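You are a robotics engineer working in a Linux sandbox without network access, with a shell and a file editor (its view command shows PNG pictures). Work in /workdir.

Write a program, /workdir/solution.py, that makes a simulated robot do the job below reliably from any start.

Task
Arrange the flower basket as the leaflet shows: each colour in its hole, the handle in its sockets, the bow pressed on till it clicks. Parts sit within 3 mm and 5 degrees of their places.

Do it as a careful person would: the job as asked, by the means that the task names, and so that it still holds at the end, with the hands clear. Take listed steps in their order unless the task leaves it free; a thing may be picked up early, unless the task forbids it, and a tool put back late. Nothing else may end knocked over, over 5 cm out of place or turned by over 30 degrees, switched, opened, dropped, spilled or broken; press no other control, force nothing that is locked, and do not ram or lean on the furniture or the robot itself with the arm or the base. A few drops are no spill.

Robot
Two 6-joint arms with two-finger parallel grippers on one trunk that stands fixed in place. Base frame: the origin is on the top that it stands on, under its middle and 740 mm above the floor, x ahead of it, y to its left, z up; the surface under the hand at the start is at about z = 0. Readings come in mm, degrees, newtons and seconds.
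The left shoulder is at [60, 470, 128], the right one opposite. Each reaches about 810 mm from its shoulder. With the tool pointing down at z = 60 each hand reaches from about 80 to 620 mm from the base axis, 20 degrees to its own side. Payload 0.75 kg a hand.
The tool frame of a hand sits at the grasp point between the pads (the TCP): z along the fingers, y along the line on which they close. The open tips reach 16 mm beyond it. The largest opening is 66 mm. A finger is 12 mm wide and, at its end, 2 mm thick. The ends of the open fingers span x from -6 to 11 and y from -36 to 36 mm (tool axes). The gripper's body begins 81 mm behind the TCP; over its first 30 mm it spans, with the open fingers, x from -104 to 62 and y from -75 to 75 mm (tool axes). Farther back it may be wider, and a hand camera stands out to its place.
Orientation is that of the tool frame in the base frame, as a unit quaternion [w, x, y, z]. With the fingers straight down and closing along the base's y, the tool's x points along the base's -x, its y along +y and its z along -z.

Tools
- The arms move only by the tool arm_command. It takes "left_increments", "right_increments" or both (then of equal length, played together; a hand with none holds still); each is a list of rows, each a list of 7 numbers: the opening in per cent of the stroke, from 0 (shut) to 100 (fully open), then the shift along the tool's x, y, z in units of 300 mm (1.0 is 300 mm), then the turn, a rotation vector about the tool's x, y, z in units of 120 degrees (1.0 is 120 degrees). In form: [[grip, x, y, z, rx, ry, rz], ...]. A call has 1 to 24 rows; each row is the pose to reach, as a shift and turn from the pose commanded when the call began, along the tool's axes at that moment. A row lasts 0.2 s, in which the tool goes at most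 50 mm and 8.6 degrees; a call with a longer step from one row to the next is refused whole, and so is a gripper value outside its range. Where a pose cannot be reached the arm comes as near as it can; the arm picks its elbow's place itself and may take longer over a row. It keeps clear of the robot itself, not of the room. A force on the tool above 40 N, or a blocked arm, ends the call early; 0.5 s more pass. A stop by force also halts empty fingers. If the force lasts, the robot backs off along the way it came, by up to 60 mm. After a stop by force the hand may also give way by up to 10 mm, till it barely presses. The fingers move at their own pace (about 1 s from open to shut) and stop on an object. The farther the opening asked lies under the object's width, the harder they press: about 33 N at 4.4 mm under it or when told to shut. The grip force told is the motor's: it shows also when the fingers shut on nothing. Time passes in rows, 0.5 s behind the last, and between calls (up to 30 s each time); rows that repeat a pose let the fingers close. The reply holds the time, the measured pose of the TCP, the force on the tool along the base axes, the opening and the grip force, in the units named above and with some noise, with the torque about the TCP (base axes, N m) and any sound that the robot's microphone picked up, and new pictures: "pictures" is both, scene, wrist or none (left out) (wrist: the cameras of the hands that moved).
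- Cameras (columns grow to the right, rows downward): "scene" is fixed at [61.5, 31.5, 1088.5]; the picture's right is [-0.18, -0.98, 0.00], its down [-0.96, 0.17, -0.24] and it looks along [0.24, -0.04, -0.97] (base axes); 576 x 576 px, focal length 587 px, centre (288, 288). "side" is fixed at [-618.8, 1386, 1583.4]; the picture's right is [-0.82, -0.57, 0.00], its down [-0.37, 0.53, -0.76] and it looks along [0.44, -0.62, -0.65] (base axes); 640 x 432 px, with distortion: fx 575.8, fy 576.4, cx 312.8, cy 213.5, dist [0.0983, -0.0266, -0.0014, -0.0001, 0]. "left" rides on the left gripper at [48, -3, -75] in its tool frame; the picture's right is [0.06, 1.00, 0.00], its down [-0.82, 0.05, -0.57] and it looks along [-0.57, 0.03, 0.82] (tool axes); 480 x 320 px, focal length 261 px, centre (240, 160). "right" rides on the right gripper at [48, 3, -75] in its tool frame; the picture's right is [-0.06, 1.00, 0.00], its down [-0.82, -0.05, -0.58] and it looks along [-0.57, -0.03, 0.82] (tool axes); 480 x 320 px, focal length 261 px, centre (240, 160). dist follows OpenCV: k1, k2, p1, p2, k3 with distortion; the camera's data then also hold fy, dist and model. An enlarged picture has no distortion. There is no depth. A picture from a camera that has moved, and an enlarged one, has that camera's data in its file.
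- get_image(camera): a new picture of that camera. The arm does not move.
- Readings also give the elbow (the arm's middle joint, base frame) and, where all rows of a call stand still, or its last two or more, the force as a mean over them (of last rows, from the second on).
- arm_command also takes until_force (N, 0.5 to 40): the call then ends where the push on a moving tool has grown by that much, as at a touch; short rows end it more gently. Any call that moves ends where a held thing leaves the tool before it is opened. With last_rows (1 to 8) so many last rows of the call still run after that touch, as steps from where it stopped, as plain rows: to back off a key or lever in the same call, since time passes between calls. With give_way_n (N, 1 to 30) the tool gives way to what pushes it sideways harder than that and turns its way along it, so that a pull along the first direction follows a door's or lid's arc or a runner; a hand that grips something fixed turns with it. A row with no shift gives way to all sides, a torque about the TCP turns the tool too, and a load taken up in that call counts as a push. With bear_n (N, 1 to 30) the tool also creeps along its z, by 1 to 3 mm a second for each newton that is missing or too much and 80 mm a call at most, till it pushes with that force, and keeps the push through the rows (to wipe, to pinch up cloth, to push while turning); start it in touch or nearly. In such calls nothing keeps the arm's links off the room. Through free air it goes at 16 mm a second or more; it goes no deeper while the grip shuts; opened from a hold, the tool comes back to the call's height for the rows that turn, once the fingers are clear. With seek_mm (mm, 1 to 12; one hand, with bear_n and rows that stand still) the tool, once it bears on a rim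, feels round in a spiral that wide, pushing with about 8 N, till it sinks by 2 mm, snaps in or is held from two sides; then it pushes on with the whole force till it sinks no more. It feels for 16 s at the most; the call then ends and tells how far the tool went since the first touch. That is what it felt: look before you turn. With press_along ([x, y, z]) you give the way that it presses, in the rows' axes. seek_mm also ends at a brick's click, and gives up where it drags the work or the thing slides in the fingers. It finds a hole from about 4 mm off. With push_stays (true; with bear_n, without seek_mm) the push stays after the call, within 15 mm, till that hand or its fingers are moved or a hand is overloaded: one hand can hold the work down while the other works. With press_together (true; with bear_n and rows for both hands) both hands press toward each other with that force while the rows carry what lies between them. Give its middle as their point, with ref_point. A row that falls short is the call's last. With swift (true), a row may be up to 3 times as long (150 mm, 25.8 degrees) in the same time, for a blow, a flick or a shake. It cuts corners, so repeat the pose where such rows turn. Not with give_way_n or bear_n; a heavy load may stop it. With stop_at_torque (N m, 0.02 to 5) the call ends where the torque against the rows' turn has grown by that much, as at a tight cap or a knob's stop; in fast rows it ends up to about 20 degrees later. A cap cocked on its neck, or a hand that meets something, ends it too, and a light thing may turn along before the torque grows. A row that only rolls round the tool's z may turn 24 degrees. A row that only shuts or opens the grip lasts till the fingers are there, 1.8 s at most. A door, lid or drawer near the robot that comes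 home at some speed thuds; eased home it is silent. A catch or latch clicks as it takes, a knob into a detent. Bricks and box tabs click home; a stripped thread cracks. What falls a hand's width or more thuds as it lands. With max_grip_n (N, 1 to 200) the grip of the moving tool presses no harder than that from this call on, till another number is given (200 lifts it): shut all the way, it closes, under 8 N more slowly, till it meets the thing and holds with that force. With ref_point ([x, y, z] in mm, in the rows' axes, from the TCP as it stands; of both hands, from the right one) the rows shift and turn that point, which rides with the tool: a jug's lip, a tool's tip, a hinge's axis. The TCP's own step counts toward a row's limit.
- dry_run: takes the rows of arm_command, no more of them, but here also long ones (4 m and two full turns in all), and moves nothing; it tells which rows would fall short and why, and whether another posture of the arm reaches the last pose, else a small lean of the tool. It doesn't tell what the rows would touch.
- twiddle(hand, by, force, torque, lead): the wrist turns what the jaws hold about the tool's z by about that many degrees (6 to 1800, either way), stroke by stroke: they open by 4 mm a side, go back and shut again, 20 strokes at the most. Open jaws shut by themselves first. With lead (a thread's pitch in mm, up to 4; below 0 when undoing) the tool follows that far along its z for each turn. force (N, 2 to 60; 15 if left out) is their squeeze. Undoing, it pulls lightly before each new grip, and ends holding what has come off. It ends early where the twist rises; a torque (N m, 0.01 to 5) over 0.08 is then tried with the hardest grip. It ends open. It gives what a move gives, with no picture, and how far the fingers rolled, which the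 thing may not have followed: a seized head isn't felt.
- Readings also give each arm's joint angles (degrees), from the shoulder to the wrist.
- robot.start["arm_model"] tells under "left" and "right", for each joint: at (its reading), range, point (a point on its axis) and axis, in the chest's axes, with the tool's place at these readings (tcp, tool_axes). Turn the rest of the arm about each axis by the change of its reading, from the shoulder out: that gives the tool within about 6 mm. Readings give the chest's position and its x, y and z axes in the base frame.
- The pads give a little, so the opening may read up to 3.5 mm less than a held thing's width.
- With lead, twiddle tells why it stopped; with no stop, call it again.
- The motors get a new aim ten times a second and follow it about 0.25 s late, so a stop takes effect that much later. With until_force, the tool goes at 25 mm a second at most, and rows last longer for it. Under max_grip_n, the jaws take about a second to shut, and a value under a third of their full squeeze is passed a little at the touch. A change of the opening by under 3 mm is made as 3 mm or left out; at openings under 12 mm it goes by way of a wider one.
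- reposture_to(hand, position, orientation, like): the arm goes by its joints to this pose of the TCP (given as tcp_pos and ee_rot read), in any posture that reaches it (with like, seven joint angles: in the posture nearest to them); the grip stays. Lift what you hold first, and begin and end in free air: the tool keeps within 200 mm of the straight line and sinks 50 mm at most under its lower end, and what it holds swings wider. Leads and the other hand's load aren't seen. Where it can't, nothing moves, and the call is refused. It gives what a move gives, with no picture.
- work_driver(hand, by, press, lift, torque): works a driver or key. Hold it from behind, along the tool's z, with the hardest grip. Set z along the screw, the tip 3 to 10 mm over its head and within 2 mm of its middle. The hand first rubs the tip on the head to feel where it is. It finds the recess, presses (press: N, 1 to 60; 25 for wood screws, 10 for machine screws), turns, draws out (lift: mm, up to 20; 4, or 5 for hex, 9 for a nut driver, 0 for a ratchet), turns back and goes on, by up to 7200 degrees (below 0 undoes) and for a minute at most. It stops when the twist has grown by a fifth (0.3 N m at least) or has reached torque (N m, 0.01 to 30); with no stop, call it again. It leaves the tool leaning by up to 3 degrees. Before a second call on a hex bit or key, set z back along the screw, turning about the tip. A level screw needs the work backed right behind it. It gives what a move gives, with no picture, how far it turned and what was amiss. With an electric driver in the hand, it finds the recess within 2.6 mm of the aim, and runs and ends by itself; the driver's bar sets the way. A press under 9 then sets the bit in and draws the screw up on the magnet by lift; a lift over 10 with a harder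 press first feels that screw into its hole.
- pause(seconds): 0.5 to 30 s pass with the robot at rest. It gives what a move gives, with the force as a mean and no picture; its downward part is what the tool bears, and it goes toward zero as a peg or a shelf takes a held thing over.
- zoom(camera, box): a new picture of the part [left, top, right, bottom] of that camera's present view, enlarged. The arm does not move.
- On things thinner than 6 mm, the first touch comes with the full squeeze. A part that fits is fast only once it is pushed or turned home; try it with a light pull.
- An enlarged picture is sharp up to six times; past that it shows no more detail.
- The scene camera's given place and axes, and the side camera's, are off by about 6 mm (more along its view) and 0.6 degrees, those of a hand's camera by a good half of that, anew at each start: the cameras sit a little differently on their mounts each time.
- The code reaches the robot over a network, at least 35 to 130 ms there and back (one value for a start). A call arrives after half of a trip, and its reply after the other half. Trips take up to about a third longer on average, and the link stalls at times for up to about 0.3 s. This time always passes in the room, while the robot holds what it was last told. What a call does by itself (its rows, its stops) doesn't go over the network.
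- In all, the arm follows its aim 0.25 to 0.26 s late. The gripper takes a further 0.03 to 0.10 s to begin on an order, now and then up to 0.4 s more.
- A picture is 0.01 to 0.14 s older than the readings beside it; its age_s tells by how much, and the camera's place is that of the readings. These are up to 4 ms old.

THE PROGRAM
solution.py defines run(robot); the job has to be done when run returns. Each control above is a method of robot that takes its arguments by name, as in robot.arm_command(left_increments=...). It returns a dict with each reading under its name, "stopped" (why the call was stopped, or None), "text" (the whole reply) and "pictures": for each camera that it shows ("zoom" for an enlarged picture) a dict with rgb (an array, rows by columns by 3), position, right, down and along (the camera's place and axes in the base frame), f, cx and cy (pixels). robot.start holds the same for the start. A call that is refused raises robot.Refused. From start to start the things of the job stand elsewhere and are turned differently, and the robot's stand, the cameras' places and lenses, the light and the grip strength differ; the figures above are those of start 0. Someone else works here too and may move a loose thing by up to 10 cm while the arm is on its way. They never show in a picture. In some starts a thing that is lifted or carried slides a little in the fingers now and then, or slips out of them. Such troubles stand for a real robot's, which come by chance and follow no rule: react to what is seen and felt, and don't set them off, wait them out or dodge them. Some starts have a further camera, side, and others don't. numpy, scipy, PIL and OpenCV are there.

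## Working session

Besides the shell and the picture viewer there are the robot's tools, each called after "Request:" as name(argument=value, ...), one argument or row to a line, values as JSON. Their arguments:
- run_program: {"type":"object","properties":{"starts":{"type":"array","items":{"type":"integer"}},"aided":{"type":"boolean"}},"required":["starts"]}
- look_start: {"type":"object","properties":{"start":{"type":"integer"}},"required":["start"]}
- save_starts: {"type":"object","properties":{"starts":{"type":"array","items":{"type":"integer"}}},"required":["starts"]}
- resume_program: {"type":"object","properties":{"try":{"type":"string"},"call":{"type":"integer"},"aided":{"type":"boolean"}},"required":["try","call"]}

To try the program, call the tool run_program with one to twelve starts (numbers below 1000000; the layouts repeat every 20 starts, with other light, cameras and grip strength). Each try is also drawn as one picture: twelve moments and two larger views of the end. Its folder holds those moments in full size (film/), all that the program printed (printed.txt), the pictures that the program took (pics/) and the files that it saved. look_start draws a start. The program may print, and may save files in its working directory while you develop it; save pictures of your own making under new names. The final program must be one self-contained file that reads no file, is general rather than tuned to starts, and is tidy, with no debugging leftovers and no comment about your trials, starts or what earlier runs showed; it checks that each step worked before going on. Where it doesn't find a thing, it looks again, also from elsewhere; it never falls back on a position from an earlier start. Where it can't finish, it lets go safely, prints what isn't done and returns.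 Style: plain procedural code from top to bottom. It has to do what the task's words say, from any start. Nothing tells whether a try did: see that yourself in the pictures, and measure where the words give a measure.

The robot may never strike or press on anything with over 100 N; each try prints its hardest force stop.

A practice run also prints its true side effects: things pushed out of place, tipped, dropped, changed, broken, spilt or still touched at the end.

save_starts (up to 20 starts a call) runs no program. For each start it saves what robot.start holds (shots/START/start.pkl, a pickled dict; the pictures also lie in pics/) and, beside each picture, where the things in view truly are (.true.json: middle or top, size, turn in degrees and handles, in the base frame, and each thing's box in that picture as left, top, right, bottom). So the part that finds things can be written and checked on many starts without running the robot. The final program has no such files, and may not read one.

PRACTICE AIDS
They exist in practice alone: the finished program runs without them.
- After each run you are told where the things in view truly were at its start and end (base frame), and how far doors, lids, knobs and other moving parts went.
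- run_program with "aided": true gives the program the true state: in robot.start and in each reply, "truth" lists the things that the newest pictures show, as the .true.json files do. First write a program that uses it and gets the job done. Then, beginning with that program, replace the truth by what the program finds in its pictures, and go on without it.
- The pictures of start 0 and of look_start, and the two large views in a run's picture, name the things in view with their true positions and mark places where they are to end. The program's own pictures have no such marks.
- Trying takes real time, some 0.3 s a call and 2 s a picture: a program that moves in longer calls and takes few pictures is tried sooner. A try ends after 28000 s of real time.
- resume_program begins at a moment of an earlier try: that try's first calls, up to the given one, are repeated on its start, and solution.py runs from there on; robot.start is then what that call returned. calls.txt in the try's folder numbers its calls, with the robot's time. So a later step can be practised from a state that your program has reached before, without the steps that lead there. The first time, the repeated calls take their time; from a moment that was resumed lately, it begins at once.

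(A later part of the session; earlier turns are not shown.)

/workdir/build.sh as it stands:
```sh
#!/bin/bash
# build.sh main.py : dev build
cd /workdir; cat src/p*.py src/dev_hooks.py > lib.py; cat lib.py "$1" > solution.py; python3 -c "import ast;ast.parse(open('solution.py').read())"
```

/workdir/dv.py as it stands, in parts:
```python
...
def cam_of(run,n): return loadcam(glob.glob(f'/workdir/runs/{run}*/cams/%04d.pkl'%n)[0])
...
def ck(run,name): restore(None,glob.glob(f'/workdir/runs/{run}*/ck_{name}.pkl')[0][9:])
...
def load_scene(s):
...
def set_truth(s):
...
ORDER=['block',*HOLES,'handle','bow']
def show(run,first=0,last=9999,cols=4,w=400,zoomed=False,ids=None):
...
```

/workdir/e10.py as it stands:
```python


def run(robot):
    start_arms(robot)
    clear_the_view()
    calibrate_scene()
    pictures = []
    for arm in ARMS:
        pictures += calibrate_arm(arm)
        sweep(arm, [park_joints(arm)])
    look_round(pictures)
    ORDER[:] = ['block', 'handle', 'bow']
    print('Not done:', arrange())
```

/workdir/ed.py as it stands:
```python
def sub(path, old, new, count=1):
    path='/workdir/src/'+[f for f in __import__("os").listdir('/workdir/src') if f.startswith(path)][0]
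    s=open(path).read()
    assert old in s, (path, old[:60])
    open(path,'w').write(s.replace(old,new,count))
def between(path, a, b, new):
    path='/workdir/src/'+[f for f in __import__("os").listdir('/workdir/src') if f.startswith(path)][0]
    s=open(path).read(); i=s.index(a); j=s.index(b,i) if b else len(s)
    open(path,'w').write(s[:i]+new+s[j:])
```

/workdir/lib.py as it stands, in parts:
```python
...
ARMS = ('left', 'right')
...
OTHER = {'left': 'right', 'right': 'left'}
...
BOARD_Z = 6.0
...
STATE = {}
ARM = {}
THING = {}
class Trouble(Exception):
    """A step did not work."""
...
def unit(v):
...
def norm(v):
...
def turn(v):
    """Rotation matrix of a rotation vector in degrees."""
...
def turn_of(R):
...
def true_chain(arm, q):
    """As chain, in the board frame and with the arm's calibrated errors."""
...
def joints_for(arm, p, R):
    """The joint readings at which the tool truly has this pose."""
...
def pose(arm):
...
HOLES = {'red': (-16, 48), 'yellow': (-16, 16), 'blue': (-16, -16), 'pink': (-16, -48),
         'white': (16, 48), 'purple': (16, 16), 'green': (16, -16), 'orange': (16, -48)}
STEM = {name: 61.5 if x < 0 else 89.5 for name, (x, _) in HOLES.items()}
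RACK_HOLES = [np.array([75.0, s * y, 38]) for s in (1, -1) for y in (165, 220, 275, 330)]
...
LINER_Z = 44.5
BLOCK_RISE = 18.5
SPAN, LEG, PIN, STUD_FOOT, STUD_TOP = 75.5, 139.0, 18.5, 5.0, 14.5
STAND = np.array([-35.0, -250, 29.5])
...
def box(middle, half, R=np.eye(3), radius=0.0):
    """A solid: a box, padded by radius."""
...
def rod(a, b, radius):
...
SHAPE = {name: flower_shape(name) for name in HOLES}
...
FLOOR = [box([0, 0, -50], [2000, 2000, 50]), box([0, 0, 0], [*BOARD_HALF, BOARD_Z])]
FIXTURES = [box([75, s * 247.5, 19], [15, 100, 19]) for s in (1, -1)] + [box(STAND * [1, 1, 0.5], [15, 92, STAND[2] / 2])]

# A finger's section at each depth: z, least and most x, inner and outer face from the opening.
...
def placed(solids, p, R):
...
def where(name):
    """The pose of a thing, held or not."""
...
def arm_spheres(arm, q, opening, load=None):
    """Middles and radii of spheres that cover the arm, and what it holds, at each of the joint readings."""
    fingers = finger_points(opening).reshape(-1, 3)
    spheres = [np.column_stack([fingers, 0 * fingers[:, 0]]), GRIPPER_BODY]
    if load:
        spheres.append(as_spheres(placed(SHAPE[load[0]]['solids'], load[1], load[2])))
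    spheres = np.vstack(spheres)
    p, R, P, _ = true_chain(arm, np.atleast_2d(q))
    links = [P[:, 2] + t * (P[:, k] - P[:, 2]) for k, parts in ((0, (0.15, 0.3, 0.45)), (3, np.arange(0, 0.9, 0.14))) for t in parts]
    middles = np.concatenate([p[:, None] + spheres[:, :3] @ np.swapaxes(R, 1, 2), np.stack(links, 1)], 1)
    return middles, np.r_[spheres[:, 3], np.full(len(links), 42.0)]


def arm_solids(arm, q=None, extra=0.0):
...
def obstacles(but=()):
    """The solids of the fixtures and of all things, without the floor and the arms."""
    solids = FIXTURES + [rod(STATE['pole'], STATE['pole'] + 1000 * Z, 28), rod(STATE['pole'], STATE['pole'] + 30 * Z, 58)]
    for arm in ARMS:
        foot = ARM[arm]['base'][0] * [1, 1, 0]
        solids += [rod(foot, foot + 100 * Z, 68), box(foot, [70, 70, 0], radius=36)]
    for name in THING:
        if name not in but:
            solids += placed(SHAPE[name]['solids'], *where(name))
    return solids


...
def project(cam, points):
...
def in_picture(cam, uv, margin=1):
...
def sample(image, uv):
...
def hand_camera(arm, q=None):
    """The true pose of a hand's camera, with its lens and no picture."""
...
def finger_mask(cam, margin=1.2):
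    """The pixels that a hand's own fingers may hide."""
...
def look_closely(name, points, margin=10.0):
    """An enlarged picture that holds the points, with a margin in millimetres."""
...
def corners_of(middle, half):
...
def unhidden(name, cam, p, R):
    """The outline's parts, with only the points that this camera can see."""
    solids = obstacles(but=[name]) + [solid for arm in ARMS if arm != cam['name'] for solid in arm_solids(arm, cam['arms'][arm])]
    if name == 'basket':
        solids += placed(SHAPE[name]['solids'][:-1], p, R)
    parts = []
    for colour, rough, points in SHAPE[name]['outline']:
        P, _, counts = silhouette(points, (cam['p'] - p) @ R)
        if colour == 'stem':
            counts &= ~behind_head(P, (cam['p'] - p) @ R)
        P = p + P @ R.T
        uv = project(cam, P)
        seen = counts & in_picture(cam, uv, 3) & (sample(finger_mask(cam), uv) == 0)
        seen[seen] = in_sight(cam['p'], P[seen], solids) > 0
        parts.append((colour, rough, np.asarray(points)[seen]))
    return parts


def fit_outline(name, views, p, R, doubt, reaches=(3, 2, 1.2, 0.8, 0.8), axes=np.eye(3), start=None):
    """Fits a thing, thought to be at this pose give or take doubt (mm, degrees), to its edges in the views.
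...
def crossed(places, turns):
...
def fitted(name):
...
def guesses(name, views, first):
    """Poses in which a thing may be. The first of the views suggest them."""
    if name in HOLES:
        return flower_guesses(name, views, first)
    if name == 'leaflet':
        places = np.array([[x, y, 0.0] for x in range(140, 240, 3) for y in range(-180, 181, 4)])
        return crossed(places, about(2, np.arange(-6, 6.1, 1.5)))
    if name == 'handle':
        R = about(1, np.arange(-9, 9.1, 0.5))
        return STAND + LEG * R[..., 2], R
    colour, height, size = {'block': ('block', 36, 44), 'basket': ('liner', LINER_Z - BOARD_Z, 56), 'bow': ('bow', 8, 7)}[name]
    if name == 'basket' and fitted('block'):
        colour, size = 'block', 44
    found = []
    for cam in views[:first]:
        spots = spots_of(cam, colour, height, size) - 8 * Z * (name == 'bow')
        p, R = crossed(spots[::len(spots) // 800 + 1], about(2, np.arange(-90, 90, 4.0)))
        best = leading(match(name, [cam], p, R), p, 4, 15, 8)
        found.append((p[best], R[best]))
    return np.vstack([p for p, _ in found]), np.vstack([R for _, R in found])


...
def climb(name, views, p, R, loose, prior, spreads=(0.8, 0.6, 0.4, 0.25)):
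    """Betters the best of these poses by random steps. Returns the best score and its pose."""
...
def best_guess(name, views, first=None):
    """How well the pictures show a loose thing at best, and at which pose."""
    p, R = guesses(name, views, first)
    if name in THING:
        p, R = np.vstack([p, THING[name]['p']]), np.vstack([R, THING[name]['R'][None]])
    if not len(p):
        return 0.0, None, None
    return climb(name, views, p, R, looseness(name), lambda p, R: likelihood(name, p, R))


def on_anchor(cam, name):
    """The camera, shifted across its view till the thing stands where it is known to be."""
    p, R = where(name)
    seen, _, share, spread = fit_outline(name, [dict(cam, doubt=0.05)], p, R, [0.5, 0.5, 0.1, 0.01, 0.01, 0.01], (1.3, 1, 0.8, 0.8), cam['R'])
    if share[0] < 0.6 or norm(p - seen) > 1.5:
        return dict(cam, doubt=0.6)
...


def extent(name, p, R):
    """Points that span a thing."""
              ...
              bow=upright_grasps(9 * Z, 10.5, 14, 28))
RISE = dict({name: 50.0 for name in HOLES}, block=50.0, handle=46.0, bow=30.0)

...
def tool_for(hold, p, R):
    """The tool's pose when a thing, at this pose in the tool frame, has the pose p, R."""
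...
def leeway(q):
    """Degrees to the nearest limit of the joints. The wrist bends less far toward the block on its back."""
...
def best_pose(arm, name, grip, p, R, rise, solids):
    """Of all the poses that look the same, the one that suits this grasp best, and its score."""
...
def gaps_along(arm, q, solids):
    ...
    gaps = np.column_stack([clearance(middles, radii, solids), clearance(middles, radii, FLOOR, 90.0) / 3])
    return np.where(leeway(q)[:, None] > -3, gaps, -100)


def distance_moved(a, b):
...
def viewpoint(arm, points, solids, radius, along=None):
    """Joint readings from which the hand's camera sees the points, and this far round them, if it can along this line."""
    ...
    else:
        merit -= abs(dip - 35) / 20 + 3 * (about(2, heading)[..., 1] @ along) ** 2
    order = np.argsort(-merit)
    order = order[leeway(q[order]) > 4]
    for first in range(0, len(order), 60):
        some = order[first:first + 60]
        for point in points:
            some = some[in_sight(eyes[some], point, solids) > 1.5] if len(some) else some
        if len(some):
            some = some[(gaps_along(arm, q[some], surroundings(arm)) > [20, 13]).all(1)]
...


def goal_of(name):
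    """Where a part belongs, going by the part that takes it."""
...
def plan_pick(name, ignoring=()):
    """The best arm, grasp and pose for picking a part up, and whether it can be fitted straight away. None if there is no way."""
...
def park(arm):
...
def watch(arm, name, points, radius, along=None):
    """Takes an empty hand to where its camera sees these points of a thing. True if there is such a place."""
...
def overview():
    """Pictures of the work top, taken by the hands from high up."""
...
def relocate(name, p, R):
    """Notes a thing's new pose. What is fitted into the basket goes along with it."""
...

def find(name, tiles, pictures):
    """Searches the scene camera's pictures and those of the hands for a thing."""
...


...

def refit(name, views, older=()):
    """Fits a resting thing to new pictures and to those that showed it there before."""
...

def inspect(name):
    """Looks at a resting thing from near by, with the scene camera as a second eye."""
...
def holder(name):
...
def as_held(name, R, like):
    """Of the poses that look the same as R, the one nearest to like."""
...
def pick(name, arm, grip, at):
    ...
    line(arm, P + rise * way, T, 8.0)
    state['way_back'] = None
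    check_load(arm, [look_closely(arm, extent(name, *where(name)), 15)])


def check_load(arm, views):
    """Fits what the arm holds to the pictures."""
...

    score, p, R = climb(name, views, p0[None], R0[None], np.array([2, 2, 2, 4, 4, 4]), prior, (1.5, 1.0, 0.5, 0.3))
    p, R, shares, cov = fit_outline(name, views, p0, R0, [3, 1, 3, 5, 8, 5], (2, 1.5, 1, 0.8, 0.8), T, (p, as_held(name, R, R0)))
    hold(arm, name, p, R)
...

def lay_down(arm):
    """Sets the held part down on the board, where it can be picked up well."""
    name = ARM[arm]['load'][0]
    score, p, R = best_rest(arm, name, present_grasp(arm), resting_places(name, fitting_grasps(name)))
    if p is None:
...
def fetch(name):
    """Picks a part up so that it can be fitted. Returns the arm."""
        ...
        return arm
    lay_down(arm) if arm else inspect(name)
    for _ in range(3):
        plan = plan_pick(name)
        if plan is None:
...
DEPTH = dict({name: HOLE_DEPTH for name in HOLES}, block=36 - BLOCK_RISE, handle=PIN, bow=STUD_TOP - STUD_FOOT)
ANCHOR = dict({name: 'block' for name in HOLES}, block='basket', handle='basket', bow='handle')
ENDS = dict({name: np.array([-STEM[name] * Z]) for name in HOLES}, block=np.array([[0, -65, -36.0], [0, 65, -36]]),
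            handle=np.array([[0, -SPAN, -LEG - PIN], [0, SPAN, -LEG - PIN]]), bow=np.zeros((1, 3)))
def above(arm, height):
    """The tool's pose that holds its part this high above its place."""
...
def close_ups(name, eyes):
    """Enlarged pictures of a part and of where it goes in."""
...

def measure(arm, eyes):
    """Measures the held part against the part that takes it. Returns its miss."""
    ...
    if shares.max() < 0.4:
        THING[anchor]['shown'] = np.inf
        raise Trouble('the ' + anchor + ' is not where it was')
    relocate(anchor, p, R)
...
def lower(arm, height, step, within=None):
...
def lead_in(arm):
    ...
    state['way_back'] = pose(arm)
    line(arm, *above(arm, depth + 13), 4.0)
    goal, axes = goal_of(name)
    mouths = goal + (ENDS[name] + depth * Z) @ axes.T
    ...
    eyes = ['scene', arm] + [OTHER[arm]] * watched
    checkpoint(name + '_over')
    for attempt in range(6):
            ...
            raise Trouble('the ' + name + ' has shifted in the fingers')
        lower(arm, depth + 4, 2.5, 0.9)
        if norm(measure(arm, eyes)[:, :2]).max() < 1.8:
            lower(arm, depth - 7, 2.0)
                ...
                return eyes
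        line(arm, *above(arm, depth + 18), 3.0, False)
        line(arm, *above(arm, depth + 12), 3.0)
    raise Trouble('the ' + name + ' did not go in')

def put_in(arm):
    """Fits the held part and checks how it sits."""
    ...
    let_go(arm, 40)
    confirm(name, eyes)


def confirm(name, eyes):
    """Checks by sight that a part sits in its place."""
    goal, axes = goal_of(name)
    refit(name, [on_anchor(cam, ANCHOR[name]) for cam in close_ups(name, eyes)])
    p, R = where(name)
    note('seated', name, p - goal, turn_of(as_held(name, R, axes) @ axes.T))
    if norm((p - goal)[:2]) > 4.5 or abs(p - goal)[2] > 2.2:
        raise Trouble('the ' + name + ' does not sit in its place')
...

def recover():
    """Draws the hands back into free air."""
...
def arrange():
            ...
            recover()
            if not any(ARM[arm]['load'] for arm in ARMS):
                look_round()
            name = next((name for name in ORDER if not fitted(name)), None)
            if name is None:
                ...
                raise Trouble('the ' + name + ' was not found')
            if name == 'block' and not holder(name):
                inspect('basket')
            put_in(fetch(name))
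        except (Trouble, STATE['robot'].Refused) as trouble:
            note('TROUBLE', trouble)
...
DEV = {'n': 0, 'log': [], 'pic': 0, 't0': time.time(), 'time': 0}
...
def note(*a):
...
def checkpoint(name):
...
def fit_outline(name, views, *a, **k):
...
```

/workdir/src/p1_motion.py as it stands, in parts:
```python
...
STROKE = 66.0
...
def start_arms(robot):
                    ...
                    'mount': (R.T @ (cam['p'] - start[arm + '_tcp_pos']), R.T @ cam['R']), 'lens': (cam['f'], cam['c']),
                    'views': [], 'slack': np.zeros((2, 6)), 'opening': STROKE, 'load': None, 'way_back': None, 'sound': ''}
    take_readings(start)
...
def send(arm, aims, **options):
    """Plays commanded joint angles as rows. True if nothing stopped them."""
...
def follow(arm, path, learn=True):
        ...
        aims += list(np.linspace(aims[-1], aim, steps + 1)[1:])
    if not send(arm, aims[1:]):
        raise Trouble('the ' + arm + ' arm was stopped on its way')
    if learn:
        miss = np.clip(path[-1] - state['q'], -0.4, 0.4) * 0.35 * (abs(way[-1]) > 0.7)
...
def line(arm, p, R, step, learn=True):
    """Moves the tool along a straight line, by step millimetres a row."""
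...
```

View /workdir/pics/a.png

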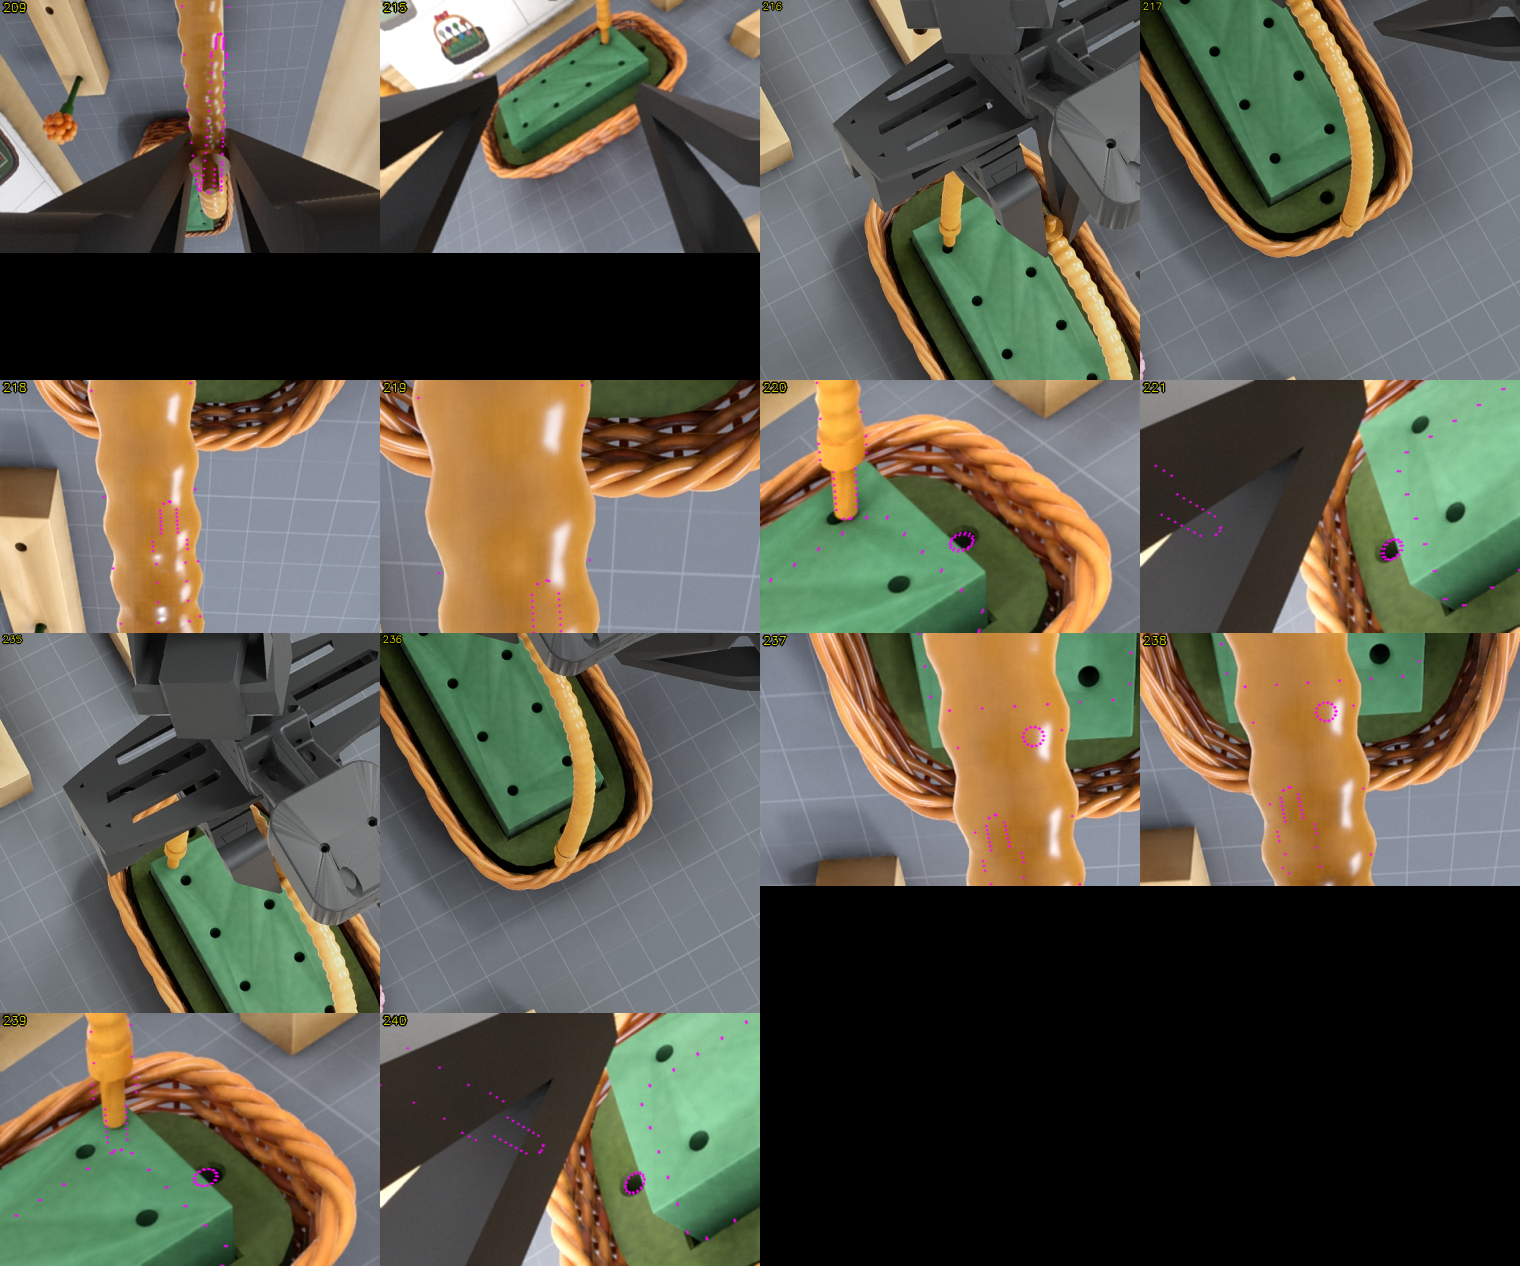

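```bash
cd /workdir && python3 -c "
from dv import *
show('020_start8',ids=[264,265,268,269,277,278,281,282,287,288,291,292,297,300],cols=4,w=380)"; tail -30 runs/020_start8/calls.txt | head -5; sed -n '270,296p' runs/020_start8/calls.txt | cut -c1-200
```

```text
478 604.1 s arm_command
479 604.2 s get_image
480 608.2 s arm_command
481 608.4 s get_image
482 611.3 s arm_command
270 292.2 s arm_command
271 293.2 s arm_command
272 294.0 s arm_command
273 294.9 s arm_command
274 295.7 s arm_command
275 296.6 s arm_command
276 297.4 s arm_command
277 297.5 s zoom
278 297.7 s zoom
279 297.8 s zoom
280 298.0 s zoom
281 298.1 s zoom
282 298.2 s zoom
283 299.8 s arm_command
284 301.0 s arm_command
285 303.0 s arm_command
286 304.8 s arm_command
287 304.9 s zoom
288 305.1 s zoom
289 305.2 s zoom
290 305.4 s zoom
291 305.5 s zoom
292 305.8 s zoom
293 312.3 s arm_command
294 315.9 s arm_command
295 320.8 s arm_command
296 320.9 s zoom
```

View /workdir/pics/a.png

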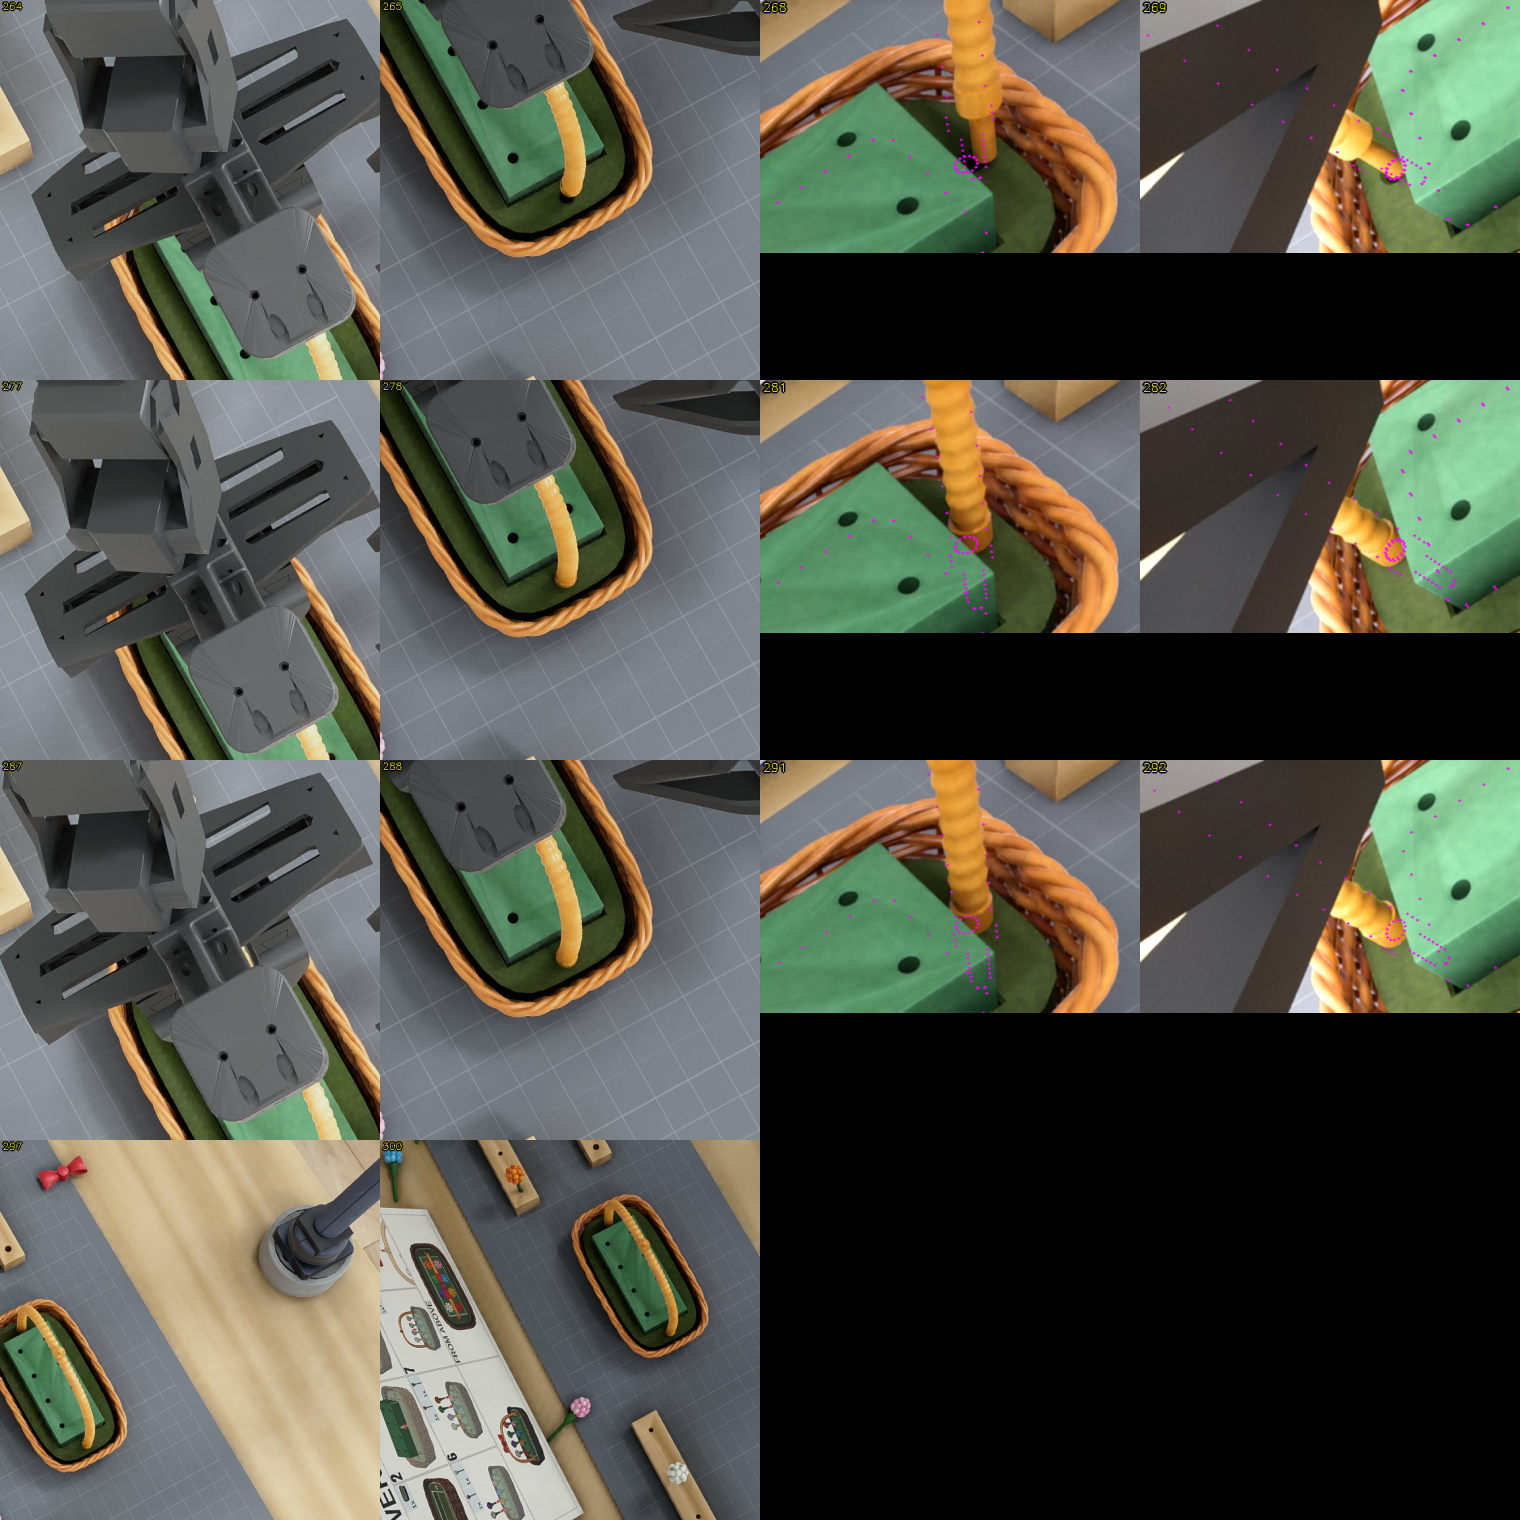

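```bash
cd /workdir && cp -r src bak/src_$(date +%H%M) && cat > /tmp/e.py <<'E'
import sys; sys.path.insert(0,'/workdir')
from ed import *
sub('p2',"""FIXTURES = [box([75, s * 247.5, 19], [15, 100, 19]) for s in (1, -1)] + [box(STAND * [1, 1, 0.5], [15, 92, STAND[2] / 2])]
""","""RACKS = [box([75, s * 247.5, 19], [15, 100, 19]) for s in (1, -1)] + [box(STAND * [1, 1, 0.5], [15, 92, STAND[2] / 2])]
WALLS = [box([0, -790, 0], [2000, 100, 2000]), box([490, 0, 0], [100, 2000, 2000])]
""")
sub('p2',"solids = FIXTURES + [rod(STATE['pole']","solids = RACKS + WALLS + [rod(STATE['pole']")
sub('p2',"""    p, R, P, _ = true_chain(arm, np.atleast_2d(q))
    links = [P[:, 2] + t * (P[:, k] - P[:, 2]) for k, parts in ((0, (0.15, 0.3, 0.45)), (3, np.arange(0, 0.9, 0.14))) for t in parts]
""","""    p, R, P, A = true_chain(arm, np.atleast_2d(q))
    shoulder, elbow, wrist = P[:, 0], P[:, 2], P[:, 3]
    knee = elbow - 0.04 * (elbow - shoulder) - 0.19 * np.cross(A[:, 1], elbow - shoulder)
    links = [knee + t * (shoulder - knee) for t in (0, 0.15, 0.3, 0.45)] + [elbow + t * (wrist - elbow) for t in np.arange(0, 0.9, 0.14)]
""")
sub('p5',"""    return np.where(leeway(q)[:, None] > -3, gaps, -100)
""","""    for blocked in ARM[arm]['blocked']:
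        gaps[:, 0] = np.minimum(gaps[:, 0], distance_moved(q, blocked) / 4 - 15)
    return np.where(leeway(q)[:, None] > -3, gaps, -100)
""")
sub('p1',"'way_back': None, 'sound': ''}","'way_back': None, 'blocked': [], 'sound': ''}")
sub('p1',"""    if not send(arm, aims[1:]):
        raise Trouble""","""    if not send(arm, aims[1:]):
        state['blocked'] += [state['q'] + 0.5 * unit(path[-1] - state['q'])] * (not state['way_back'])
        raise Trouble""")
# self occlusion
sub('p4',"""    if name == 'basket':
        solids += placed(SHAPE[name]['solids'][:-1], p, R)
""","""    if name == 'basket':
        solids += placed(SHAPE[name]['solids'][:-1], p, R)
    if name == 'handle':
        solids += [(middle, axes, half, radius - 1.2) for middle, axes, half, radius in placed(SHAPE[name]['solids'], p, R)]
""")
# viewpoint: own fingers
sub('p5',"""    order = np.argsort(-merit)
    order = order[leeway(q[order]) > 4]
""","""    order = np.argsort(-merit)
    order = order[leeway(q[order]) > 4]
    place, axes = ARM[arm]['mount']
    cam = dict(hand_camera(arm), p=place, R=axes, tool=(0 * Z, np.eye(3)), width=STROKE, rgb=np.zeros((320, 480)))
    uv = project(cam, place + (points - eyes[order, None]) @ R[order] @ axes.T)
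    order = order[(in_picture(cam, uv, 20) & (sample(finger_mask(cam, 7), uv) == 0)).all(1)]
""")
E
python3 /tmp/e.py; ./build.sh e10.py; cat > t28.py <<'E'
from dv import *
import re
for run in ('019_start8','019_start13','020_start8'):
    log=open(glob.glob(f'runs/{run}*/log.txt')[0]).read()
    for nm in ORDER:
        try: ck(run,nm)
        except Exception as e: continue
        n=DEV['n']
        try: tiles=[cam_of(run,i) for i in range(n-5,n+1)]
        except Exception: continue
        if any(t['name']!='scene' for t in tiles): continue
        out=[]
        for t in THING:
            if t=='leaflet': continue
            p,R,sh,_=fit_outline(t,tiles,*where(t),[1,1,.5,.5,.5,.5],(1.5,1))
            out.append('%s%s %.2f/%.2f'%(t[:3],'*'*fitted(t),sh.max(),THING[t].get('shown',0)))
        print(run,nm,' '.join(out))
ck('020_start8','handle_in'); 
E
python3 t28.py
```

```text
019_start8 block bas* 1.00/0.84 blo 1.00/0.88 red 0.98/0.86 yel 0.88/0.74 blu 0.97/0.87 pin 0.98/0.83 whi 1.00/0.23 pur 0.74/0.74 gre 0.89/0.60 ora 1.00/0.67 han 0.95/0.64 bow 0.94/0.79
019_start8 red bas* 0.89/0.54 blo* 1.00/0.90 red 1.00/0.86 yel 0.86/0.74 blu 0.97/0.87 pin 1.00/0.83 whi 1.00/0.23 pur 0.76/0.73 gre 0.89/0.60 ora 1.00/0.66 han 0.95/0.64 bow 0.94/0.79
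019_start8 yellow bas* 0.87/0.54 blo* 1.00/0.81 red* 1.00/0.24 yel 0.88/0.74 blu 0.97/0.87 pin 1.00/0.83 whi 1.00/0.23 pur 0.75/0.73 gre 0.89/0.60 ora 1.00/0.65 han 0.98/0.64 bow 0.94/0.79
019_start8 blue bas* 0.92/0.55 blo* 1.00/0.72 red* 1.00/0.24 yel* 1.00/0.23 blu 0.97/0.87 pin 0.98/0.83 whi 1.00/0.23 pur 0.77/0.73 gre 0.89/0.60 ora 1.00/0.65 han 0.98/0.63 bow 0.95/0.79
019_start8 pink bas* 0.92/0.55 blo* 1.00/0.64 red* 1.00/0.24 yel* 1.00/0.24 blu* 1.00/0.24 pin 0.96/0.83 whi 1.00/0.23 pur 0.76/0.73 gre 0.89/0.60 ora 1.00/0.64 han 0.97/0.64 bow 0.94/0.79
019_start8 white bas* 0.89/0.53 blo* 1.00/0.56 red* 1.00/0.24 yel* 1.00/0.24 blu* 1.00/0.23 pin* 1.00/0.24 whi 1.00/0.23 pur 0.75/0.72 gre 0.88/0.60 ora 1.00/0.66 han 0.95/0.64 bow 0.94/0.79
019_start8 purple bas* 0.80/0.53 blo* 1.00/0.51 red* 1.00/0.24 yel* 1.00/0.23 blu* 1.00/0.23 pin* 1.00/0.24 whi* 0.73/0.20 pur 0.74/0.72 gre 0.89/0.60 ora 1.00/0.65 han 0.95/0.64 bow 0.94/0.79
019_start13 block bas* 1.00/0.85 blo 1.00/0.87 red 1.00/0.92 yel 0.92/0.73 blu 1.00/0.73 pin 0.95/0.75 whi 1.00/0.22 pur 0.91/0.69 gre 0.93/0.22 ora 0.82/0.76 han 1.00/0.59 bow 0.97/0.76
020_start8 handle bas* 0.91/0.55 blo* 1.00/0.90 red 0.98/0.86 yel 0.90/0.76 blu 0.96/0.87 pin 0.90/0.82 whi 1.00/0.23 pur 0.73/0.65 gre 0.89/0.50 ora 1.00/0.66 han 0.91/0.64 bow 0.93/0.80
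```

```bash
cd /workdir && cat > t29.py <<'E'
from dv import *
for s in (0,2,7,9,4,12):
    load_scene(s); set_truth(s)
    for a in ARMS: ARM[a].update(blocked=[],opening=66,load=None)
    for n in ORDER[:-2]:
        p,R=goal_of(n); THING[n].update(p=p,R=R,fitted=True)
    plan=plan_pick('handle'); sc,arm,grip,at,ready=plan
    ARM[arm].update(load=('handle',grip['p'],grip['R']),width=10,opening=0)
    score,p,R=best_pose(arm,'handle',grip,*goal_of('handle'),54,obstacles(but=['handle']))
    ARM[arm]['q']=joints_for(arm,*tool_for(ARM[arm]['load'][1:],p+45*Z,R))
    o=OTHER[arm]
    mouths=np.array([[0,SPAN,44.5],[0,-SPAN,44.5]])
    print(s,'base',ARM[o]['base'][0],arm,round(sc,1),grip['R'][:,2],ARM[arm]['q'].round(0))
    for tag,pts in (('all',np.vstack([mouths+Z,mouths+25*Z,mouths*[1,.8,1]+150*Z])),('both',np.vstack([mouths+Z,mouths+25*Z])),('near',np.vstack([mouths[0]+Z,mouths[0]+25*Z,mouths*[1,.8,1]+150*Z]))):
        q=viewpoint(o,pts,obstacles(but=['handle'])+arm_solids(arm),norm(pts-pts.mean(0)).max()+20,X)
        if q is None: print('  ',tag,None); continue
        c=hand_camera(o,q); print('  ',tag,c['p'].round(0),project(c,pts).round(0).ravel())
E
python3 t29.py
```

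```text
0 base [-294.  476.  128.] right -3.4 [-0.34 -0.   -0.94] [ 55.  30.  47.  11.  85. -37.]
   all [-184.   58.  339.] [188. 167. 290. 122. 183. 157. 291. 111. 158.  73. 288.  24.]
   both [-166.    1.  207.] [290. 181. 193.  34. 276. 197. 171.  41.]
   near [-214.   67.  315.] [218. 171. 214. 159. 199.  66. 327.  27.]
2 base [-232.  478.  128.] right -3.0 [-0.26 -0.   -0.97] [ 60.  27.  51.   9.  89. -30.]
   all [-215.   35.  282.] [274. 184. 276.  59. 259. 186. 262.  54. 155. 179. 156.  35.]
   both [-147.    3.  212.] [203. 198. 294.  41. 182. 194. 280.  22.]
   near [-216.  124.  290.] [213. 179. 211. 165. 212.  60. 326.  35.]
7 base [-294.  468.  128.] right -3.5 [-0.42 -0.   -0.91] [ 53.  28.  51.  14.  83. -34.]
   all [-182.   60.  332.] [189. 167. 292. 122. 183. 157. 294. 110. 158.  70. 292.  20.]
   both [-159.    3.  206.] [293. 180. 194.  30. 280. 197. 172.  37.]
   near [-211.   69.  309.] [220. 171. 216. 159. 200.  63. 331.  23.]
9 base [-282.  458.  128.] right -3.4 [-0.34 -0.   -0.94] [ 55.  31.  46.  11.  86. -36.]
   all [-185.   63.  338.] [191. 169. 292. 125. 186. 160. 294. 113. 163.  75. 291.  27.]
   both [-164.    1.  211.] [293. 182. 198.  37. 280. 197. 176.  43.]
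   near [-216.   71.  314.] [221. 173. 217. 162. 203.  68. 329.  30.]
4 base [-286.  474.  128.] right -3.4 [-0.34 -0.   -0.94] [ 55.  31.  46.  13.  87. -30.]
   all [-186.   61.  337.] [189. 166. 291. 121. 184. 157. 292. 110. 160.  72. 289.  23.]
   both [-164.    3.  210.] [291. 179. 195.  33. 278. 194. 173.  39.]
   near [-216.   69.  313.] [220. 170. 216. 159. 200.  64. 328.  26.]
12 base [-232.  440.  128.] right -3.0 [-0.26 -0.   -0.97] [ 60.  27.  51.  10.  89. -30.]
   all [-180.   63.  336.] [194. 168. 297. 124. 189. 159. 298. 113. 167.  74. 298.  25.]
   both [-144.    5.  213.] [208. 198. 301.  41. 188. 194. 288.  22.]
   near [-209.  122.  292.] [205. 172. 206. 158. 230.  55. 350.  56.]
```

```bash
cd /workdir && cat > /tmp/e.py <<'E'
import sys; sys.path.insert(0,'/workdir')
from ed import *
between('p6','def find(name','def refit(','''def sits(name):
    """True if a part that rests is in its place."""
    if not fitted(ANCHOR[name]):
        return False
    (p, R), (goal, axes) = where(name), goal_of(name)
    note('sits', name, p - goal, turn_of(as_held(name, R, axes) @ axes.T))
    return norm((p - goal)[:2]) < 4.5 and abs(p - goal)[2] < 2.2 and norm(turn_of(as_held(name, R, axes) @ axes.T)) < 7


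def find(name, tiles, pictures):
    """Searches the scene camera's pictures and those of the hands for a thing."""
    score, p, R = best_guess(name, tiles + pictures, len(tiles))
    if score < 0.45:
        score, p, R = best_guess(name, tiles + pictures)
    note('find', name, score, p, R is not None and R[:, 2])
    if p is None or score < 0.25 and not confirmed(name, tiles, p, R, False):
        THING.pop(name, None)
    elif name in ('basket', 'block') and fitted(name):
        relocate(name, p, as_held(name, R, THING[name]['R']))
    else:
        THING[name] = {'p': p, 'R': R, 'views': [], 'fitted': name == 'basket'}


def look_round(pictures=None):
    """Checks that all things are where they were, and searches for those that are not."""
    for arm in ARMS:
        park(arm)
    if 'leaflet' not in THING:
        find('leaflet', [look_closely('scene', [[x, y, 0] for x in (130, 280) for y in (-330, 330)], 0)], [])
    tiles = [look_closely('scene', corners_of([x, y, 10], [150, 185, 0]), 0) for x in (-180, 100) for y in (-335, 0, 335)]
    for name in ['basket'] * (not fitted('block')) + ORDER:
        if not holder(name) and (name not in THING or not confirmed(name, tiles, *where(name))):
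            note('missing', name, name in THING)
            pictures = pictures or overview()
            find(name, tiles, pictures)


''')
sub('p4','def on_anchor(','''def confirmed(name, views, p, R, if_hidden=True):
    """True if the pictures show the thing at this pose."""
    views = [cam for cam in views if sum(len(points) for _, _, points in unhidden(name, cam, p, R)) >= 15]
    return fit_outline(name, views, p, R, [1, 1, 0.5, 0.5, 0.5, 0.5], (1.5, 1, 1))[2].max() > 0.6 if views else if_hidden


def on_anchor(''')
sub('p4',"""    if name == 'basket' and fitted('block'):
        colour, size = 'block', 44
""","""    if name == 'block' and fitted(name):
        height += LINER_Z - BOARD_Z - BLOCK_RISE + 1
""")
sub('p4',"""    if name in THING:
        p, R = np.vstack([p, THING[name]['p']]), np.vstack([R, THING[name]['R'][None]])
""","""    known = [where(name)] * (name in THING) if name in THING else []
    for place, axes in known + ([goal_of(name)] if fitted(ANCHOR.get(name)) else []):
        p, R = np.vstack([p, place]), np.vstack([R, axes[None]])
""".replace("[where(name)] * (name in THING) if","[where(name)] if"))
sub('p6',"""ANCHOR = dict({name: 'block' for name in HOLES}, block='basket', handle='basket', bow='handle')
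""","")
sub('p2',"STEM = {","ANCHOR = dict({name: 'block' for name in HOLES}, block='basket', handle='basket', bow='handle')\nSTEM = {")
sub('p6',"""    state['way_back'] = None
    check_load(arm, [look_closely(arm, extent(name, *where(name)), 15)])
""","""    state['way_back'] = None
    if name != 'handle':
        check_load(arm, [look_closely(arm, extent(name, *where(name)), 15)])
""")
sub('p6',"""    score, p, R = climb(name, views, p0[None], R0[None], np.array([2, 2, 2, 4, 4, 4]), prior, (1.5, 1.0, 0.5, 0.3))
""","""    places = p0 + np.array([[x, 0, z] for x in (-4, 0, 4) for z in (-8, -4, 0, 4)]) @ T.T
    pivoted = crossed(places, turn(np.arange(-24, 25, 1.5)[:, None] * T[:, 1]) @ R0)
    score, p, R = climb(name, views, *pivoted, np.r_[2, 2, 2, np.full(3, 1.5 if name == 'handle' else 4)], prior, (1.5, 1.0, 0.5, 0.3))
""")
sub('p6',"""    lay_down(arm) if arm else inspect(name)
    for _ in range(3):
""","""    if arm:
        lay_down(arm)
    for _ in range(3):
""")
between('p6',"    if name == 'handle':\n        return [look_closely(eye, [mouth","def measure(","""    views = [look_closely(eye, np.vstack([extent(name, *where(name)), mouths]), 16) for eye in eyes]
    if name == 'handle':
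        views += [look_closely(eye, [mouth - 5 * Z, mouth + 45 * Z], 22) for eye in eyes[1:] for mouth in mouths]
    return views


""")
sub('p6',"""        THING[anchor]['shown'] = np.inf
""","")
between('p6',"    line(arm, *above(arm, depth + 13), 4.0)\n","    checkpoint(name + '_over')","""    line(arm, *above(arm, RISE[name] - 9), 4.0)
    goal, axes = goal_of(name)
    mouths = goal + (ENDS[name] + depth * Z) @ axes.T
    points = np.vstack([mouths + Z, mouths + 10 * Z])
    if name in ('handle', 'bow'):
        points = np.vstack([points, goal + np.array([[0, 0.8, 0], [0, -0.8, 0]]) @ axes.T * (SPAN if name == 'handle' else 25) + 11 * Z])
    watched = watch(OTHER[arm], name, points, norm(points - points.mean(0)).max() + 20, unit(pose(arm)[1][:, 1] * [1, 1, 0]))
    eyes = ['scene'] + [arm] * (name != 'handle') + [OTHER[arm]] * watched
""")
sub('p6',"""        line(arm, *above(arm, depth + 18), 3.0, False)
        line(arm, *above(arm, depth + 12), 3.0)
""","""        line(arm, *above(arm, RISE[name] - 4), 3.0, False)
        line(arm, *above(arm, RISE[name] - 10), 3.0)
""")
sub('p6',"""        lower(arm, depth + 4, 2.5, 0.9)
""","""        if name == 'handle':
            line(arm, *above(arm, RISE[name] - 12), 2.0)
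            measure(arm, eyes)
        lower(arm, depth + 4, 2.5, 0.9)
""")
sub('p5',"block=50.0, handle=46.0, bow=30.0)","block=42.0, handle=54.0, bow=32.0)")
between('p6',"def confirm(name, eyes)","def recover(",'''def accept(name):
    """Notes a part as fitted if it sits in its place."""
    if sits(name):
        goal, axes = goal_of(name)
        p, R = (goal, axes) if name in HOLES else where(name)
        THING[name].update(p=p, R=as_held(name, R, axes), fitted=True)
    return fitted(name)


''')
sub('p6',"""    confirm(name, eyes)
""","""    refit(name, [on_anchor(cam, ANCHOR[name]) for cam in close_ups(name, eyes)])
    if not accept(name):
        raise Trouble('the ' + name + ' does not sit in its place')
""")
sub('p6',"""            if not any(ARM[arm]['load'] for arm in ARMS):
                look_round()
""","""            look_round()
""")
sub('p6',"""            if name == 'block' and not holder(name):
                inspect('basket')
            put_in(fetch(name))
""","""            if not holder(name):
                for thing in ['basket', name] if name == 'block' else [name]:
                    inspect(thing)
            if holder(name) or not accept(name):
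                put_in(fetch(name))
""")
E
python3 /tmp/e.py; ./build.sh e10.py; grep -n "shown\|def confirm" src/*.py
```

```text
src/p4_seeing.py:275:def confirmed(name, views, p, R, if_hidden=True):
```

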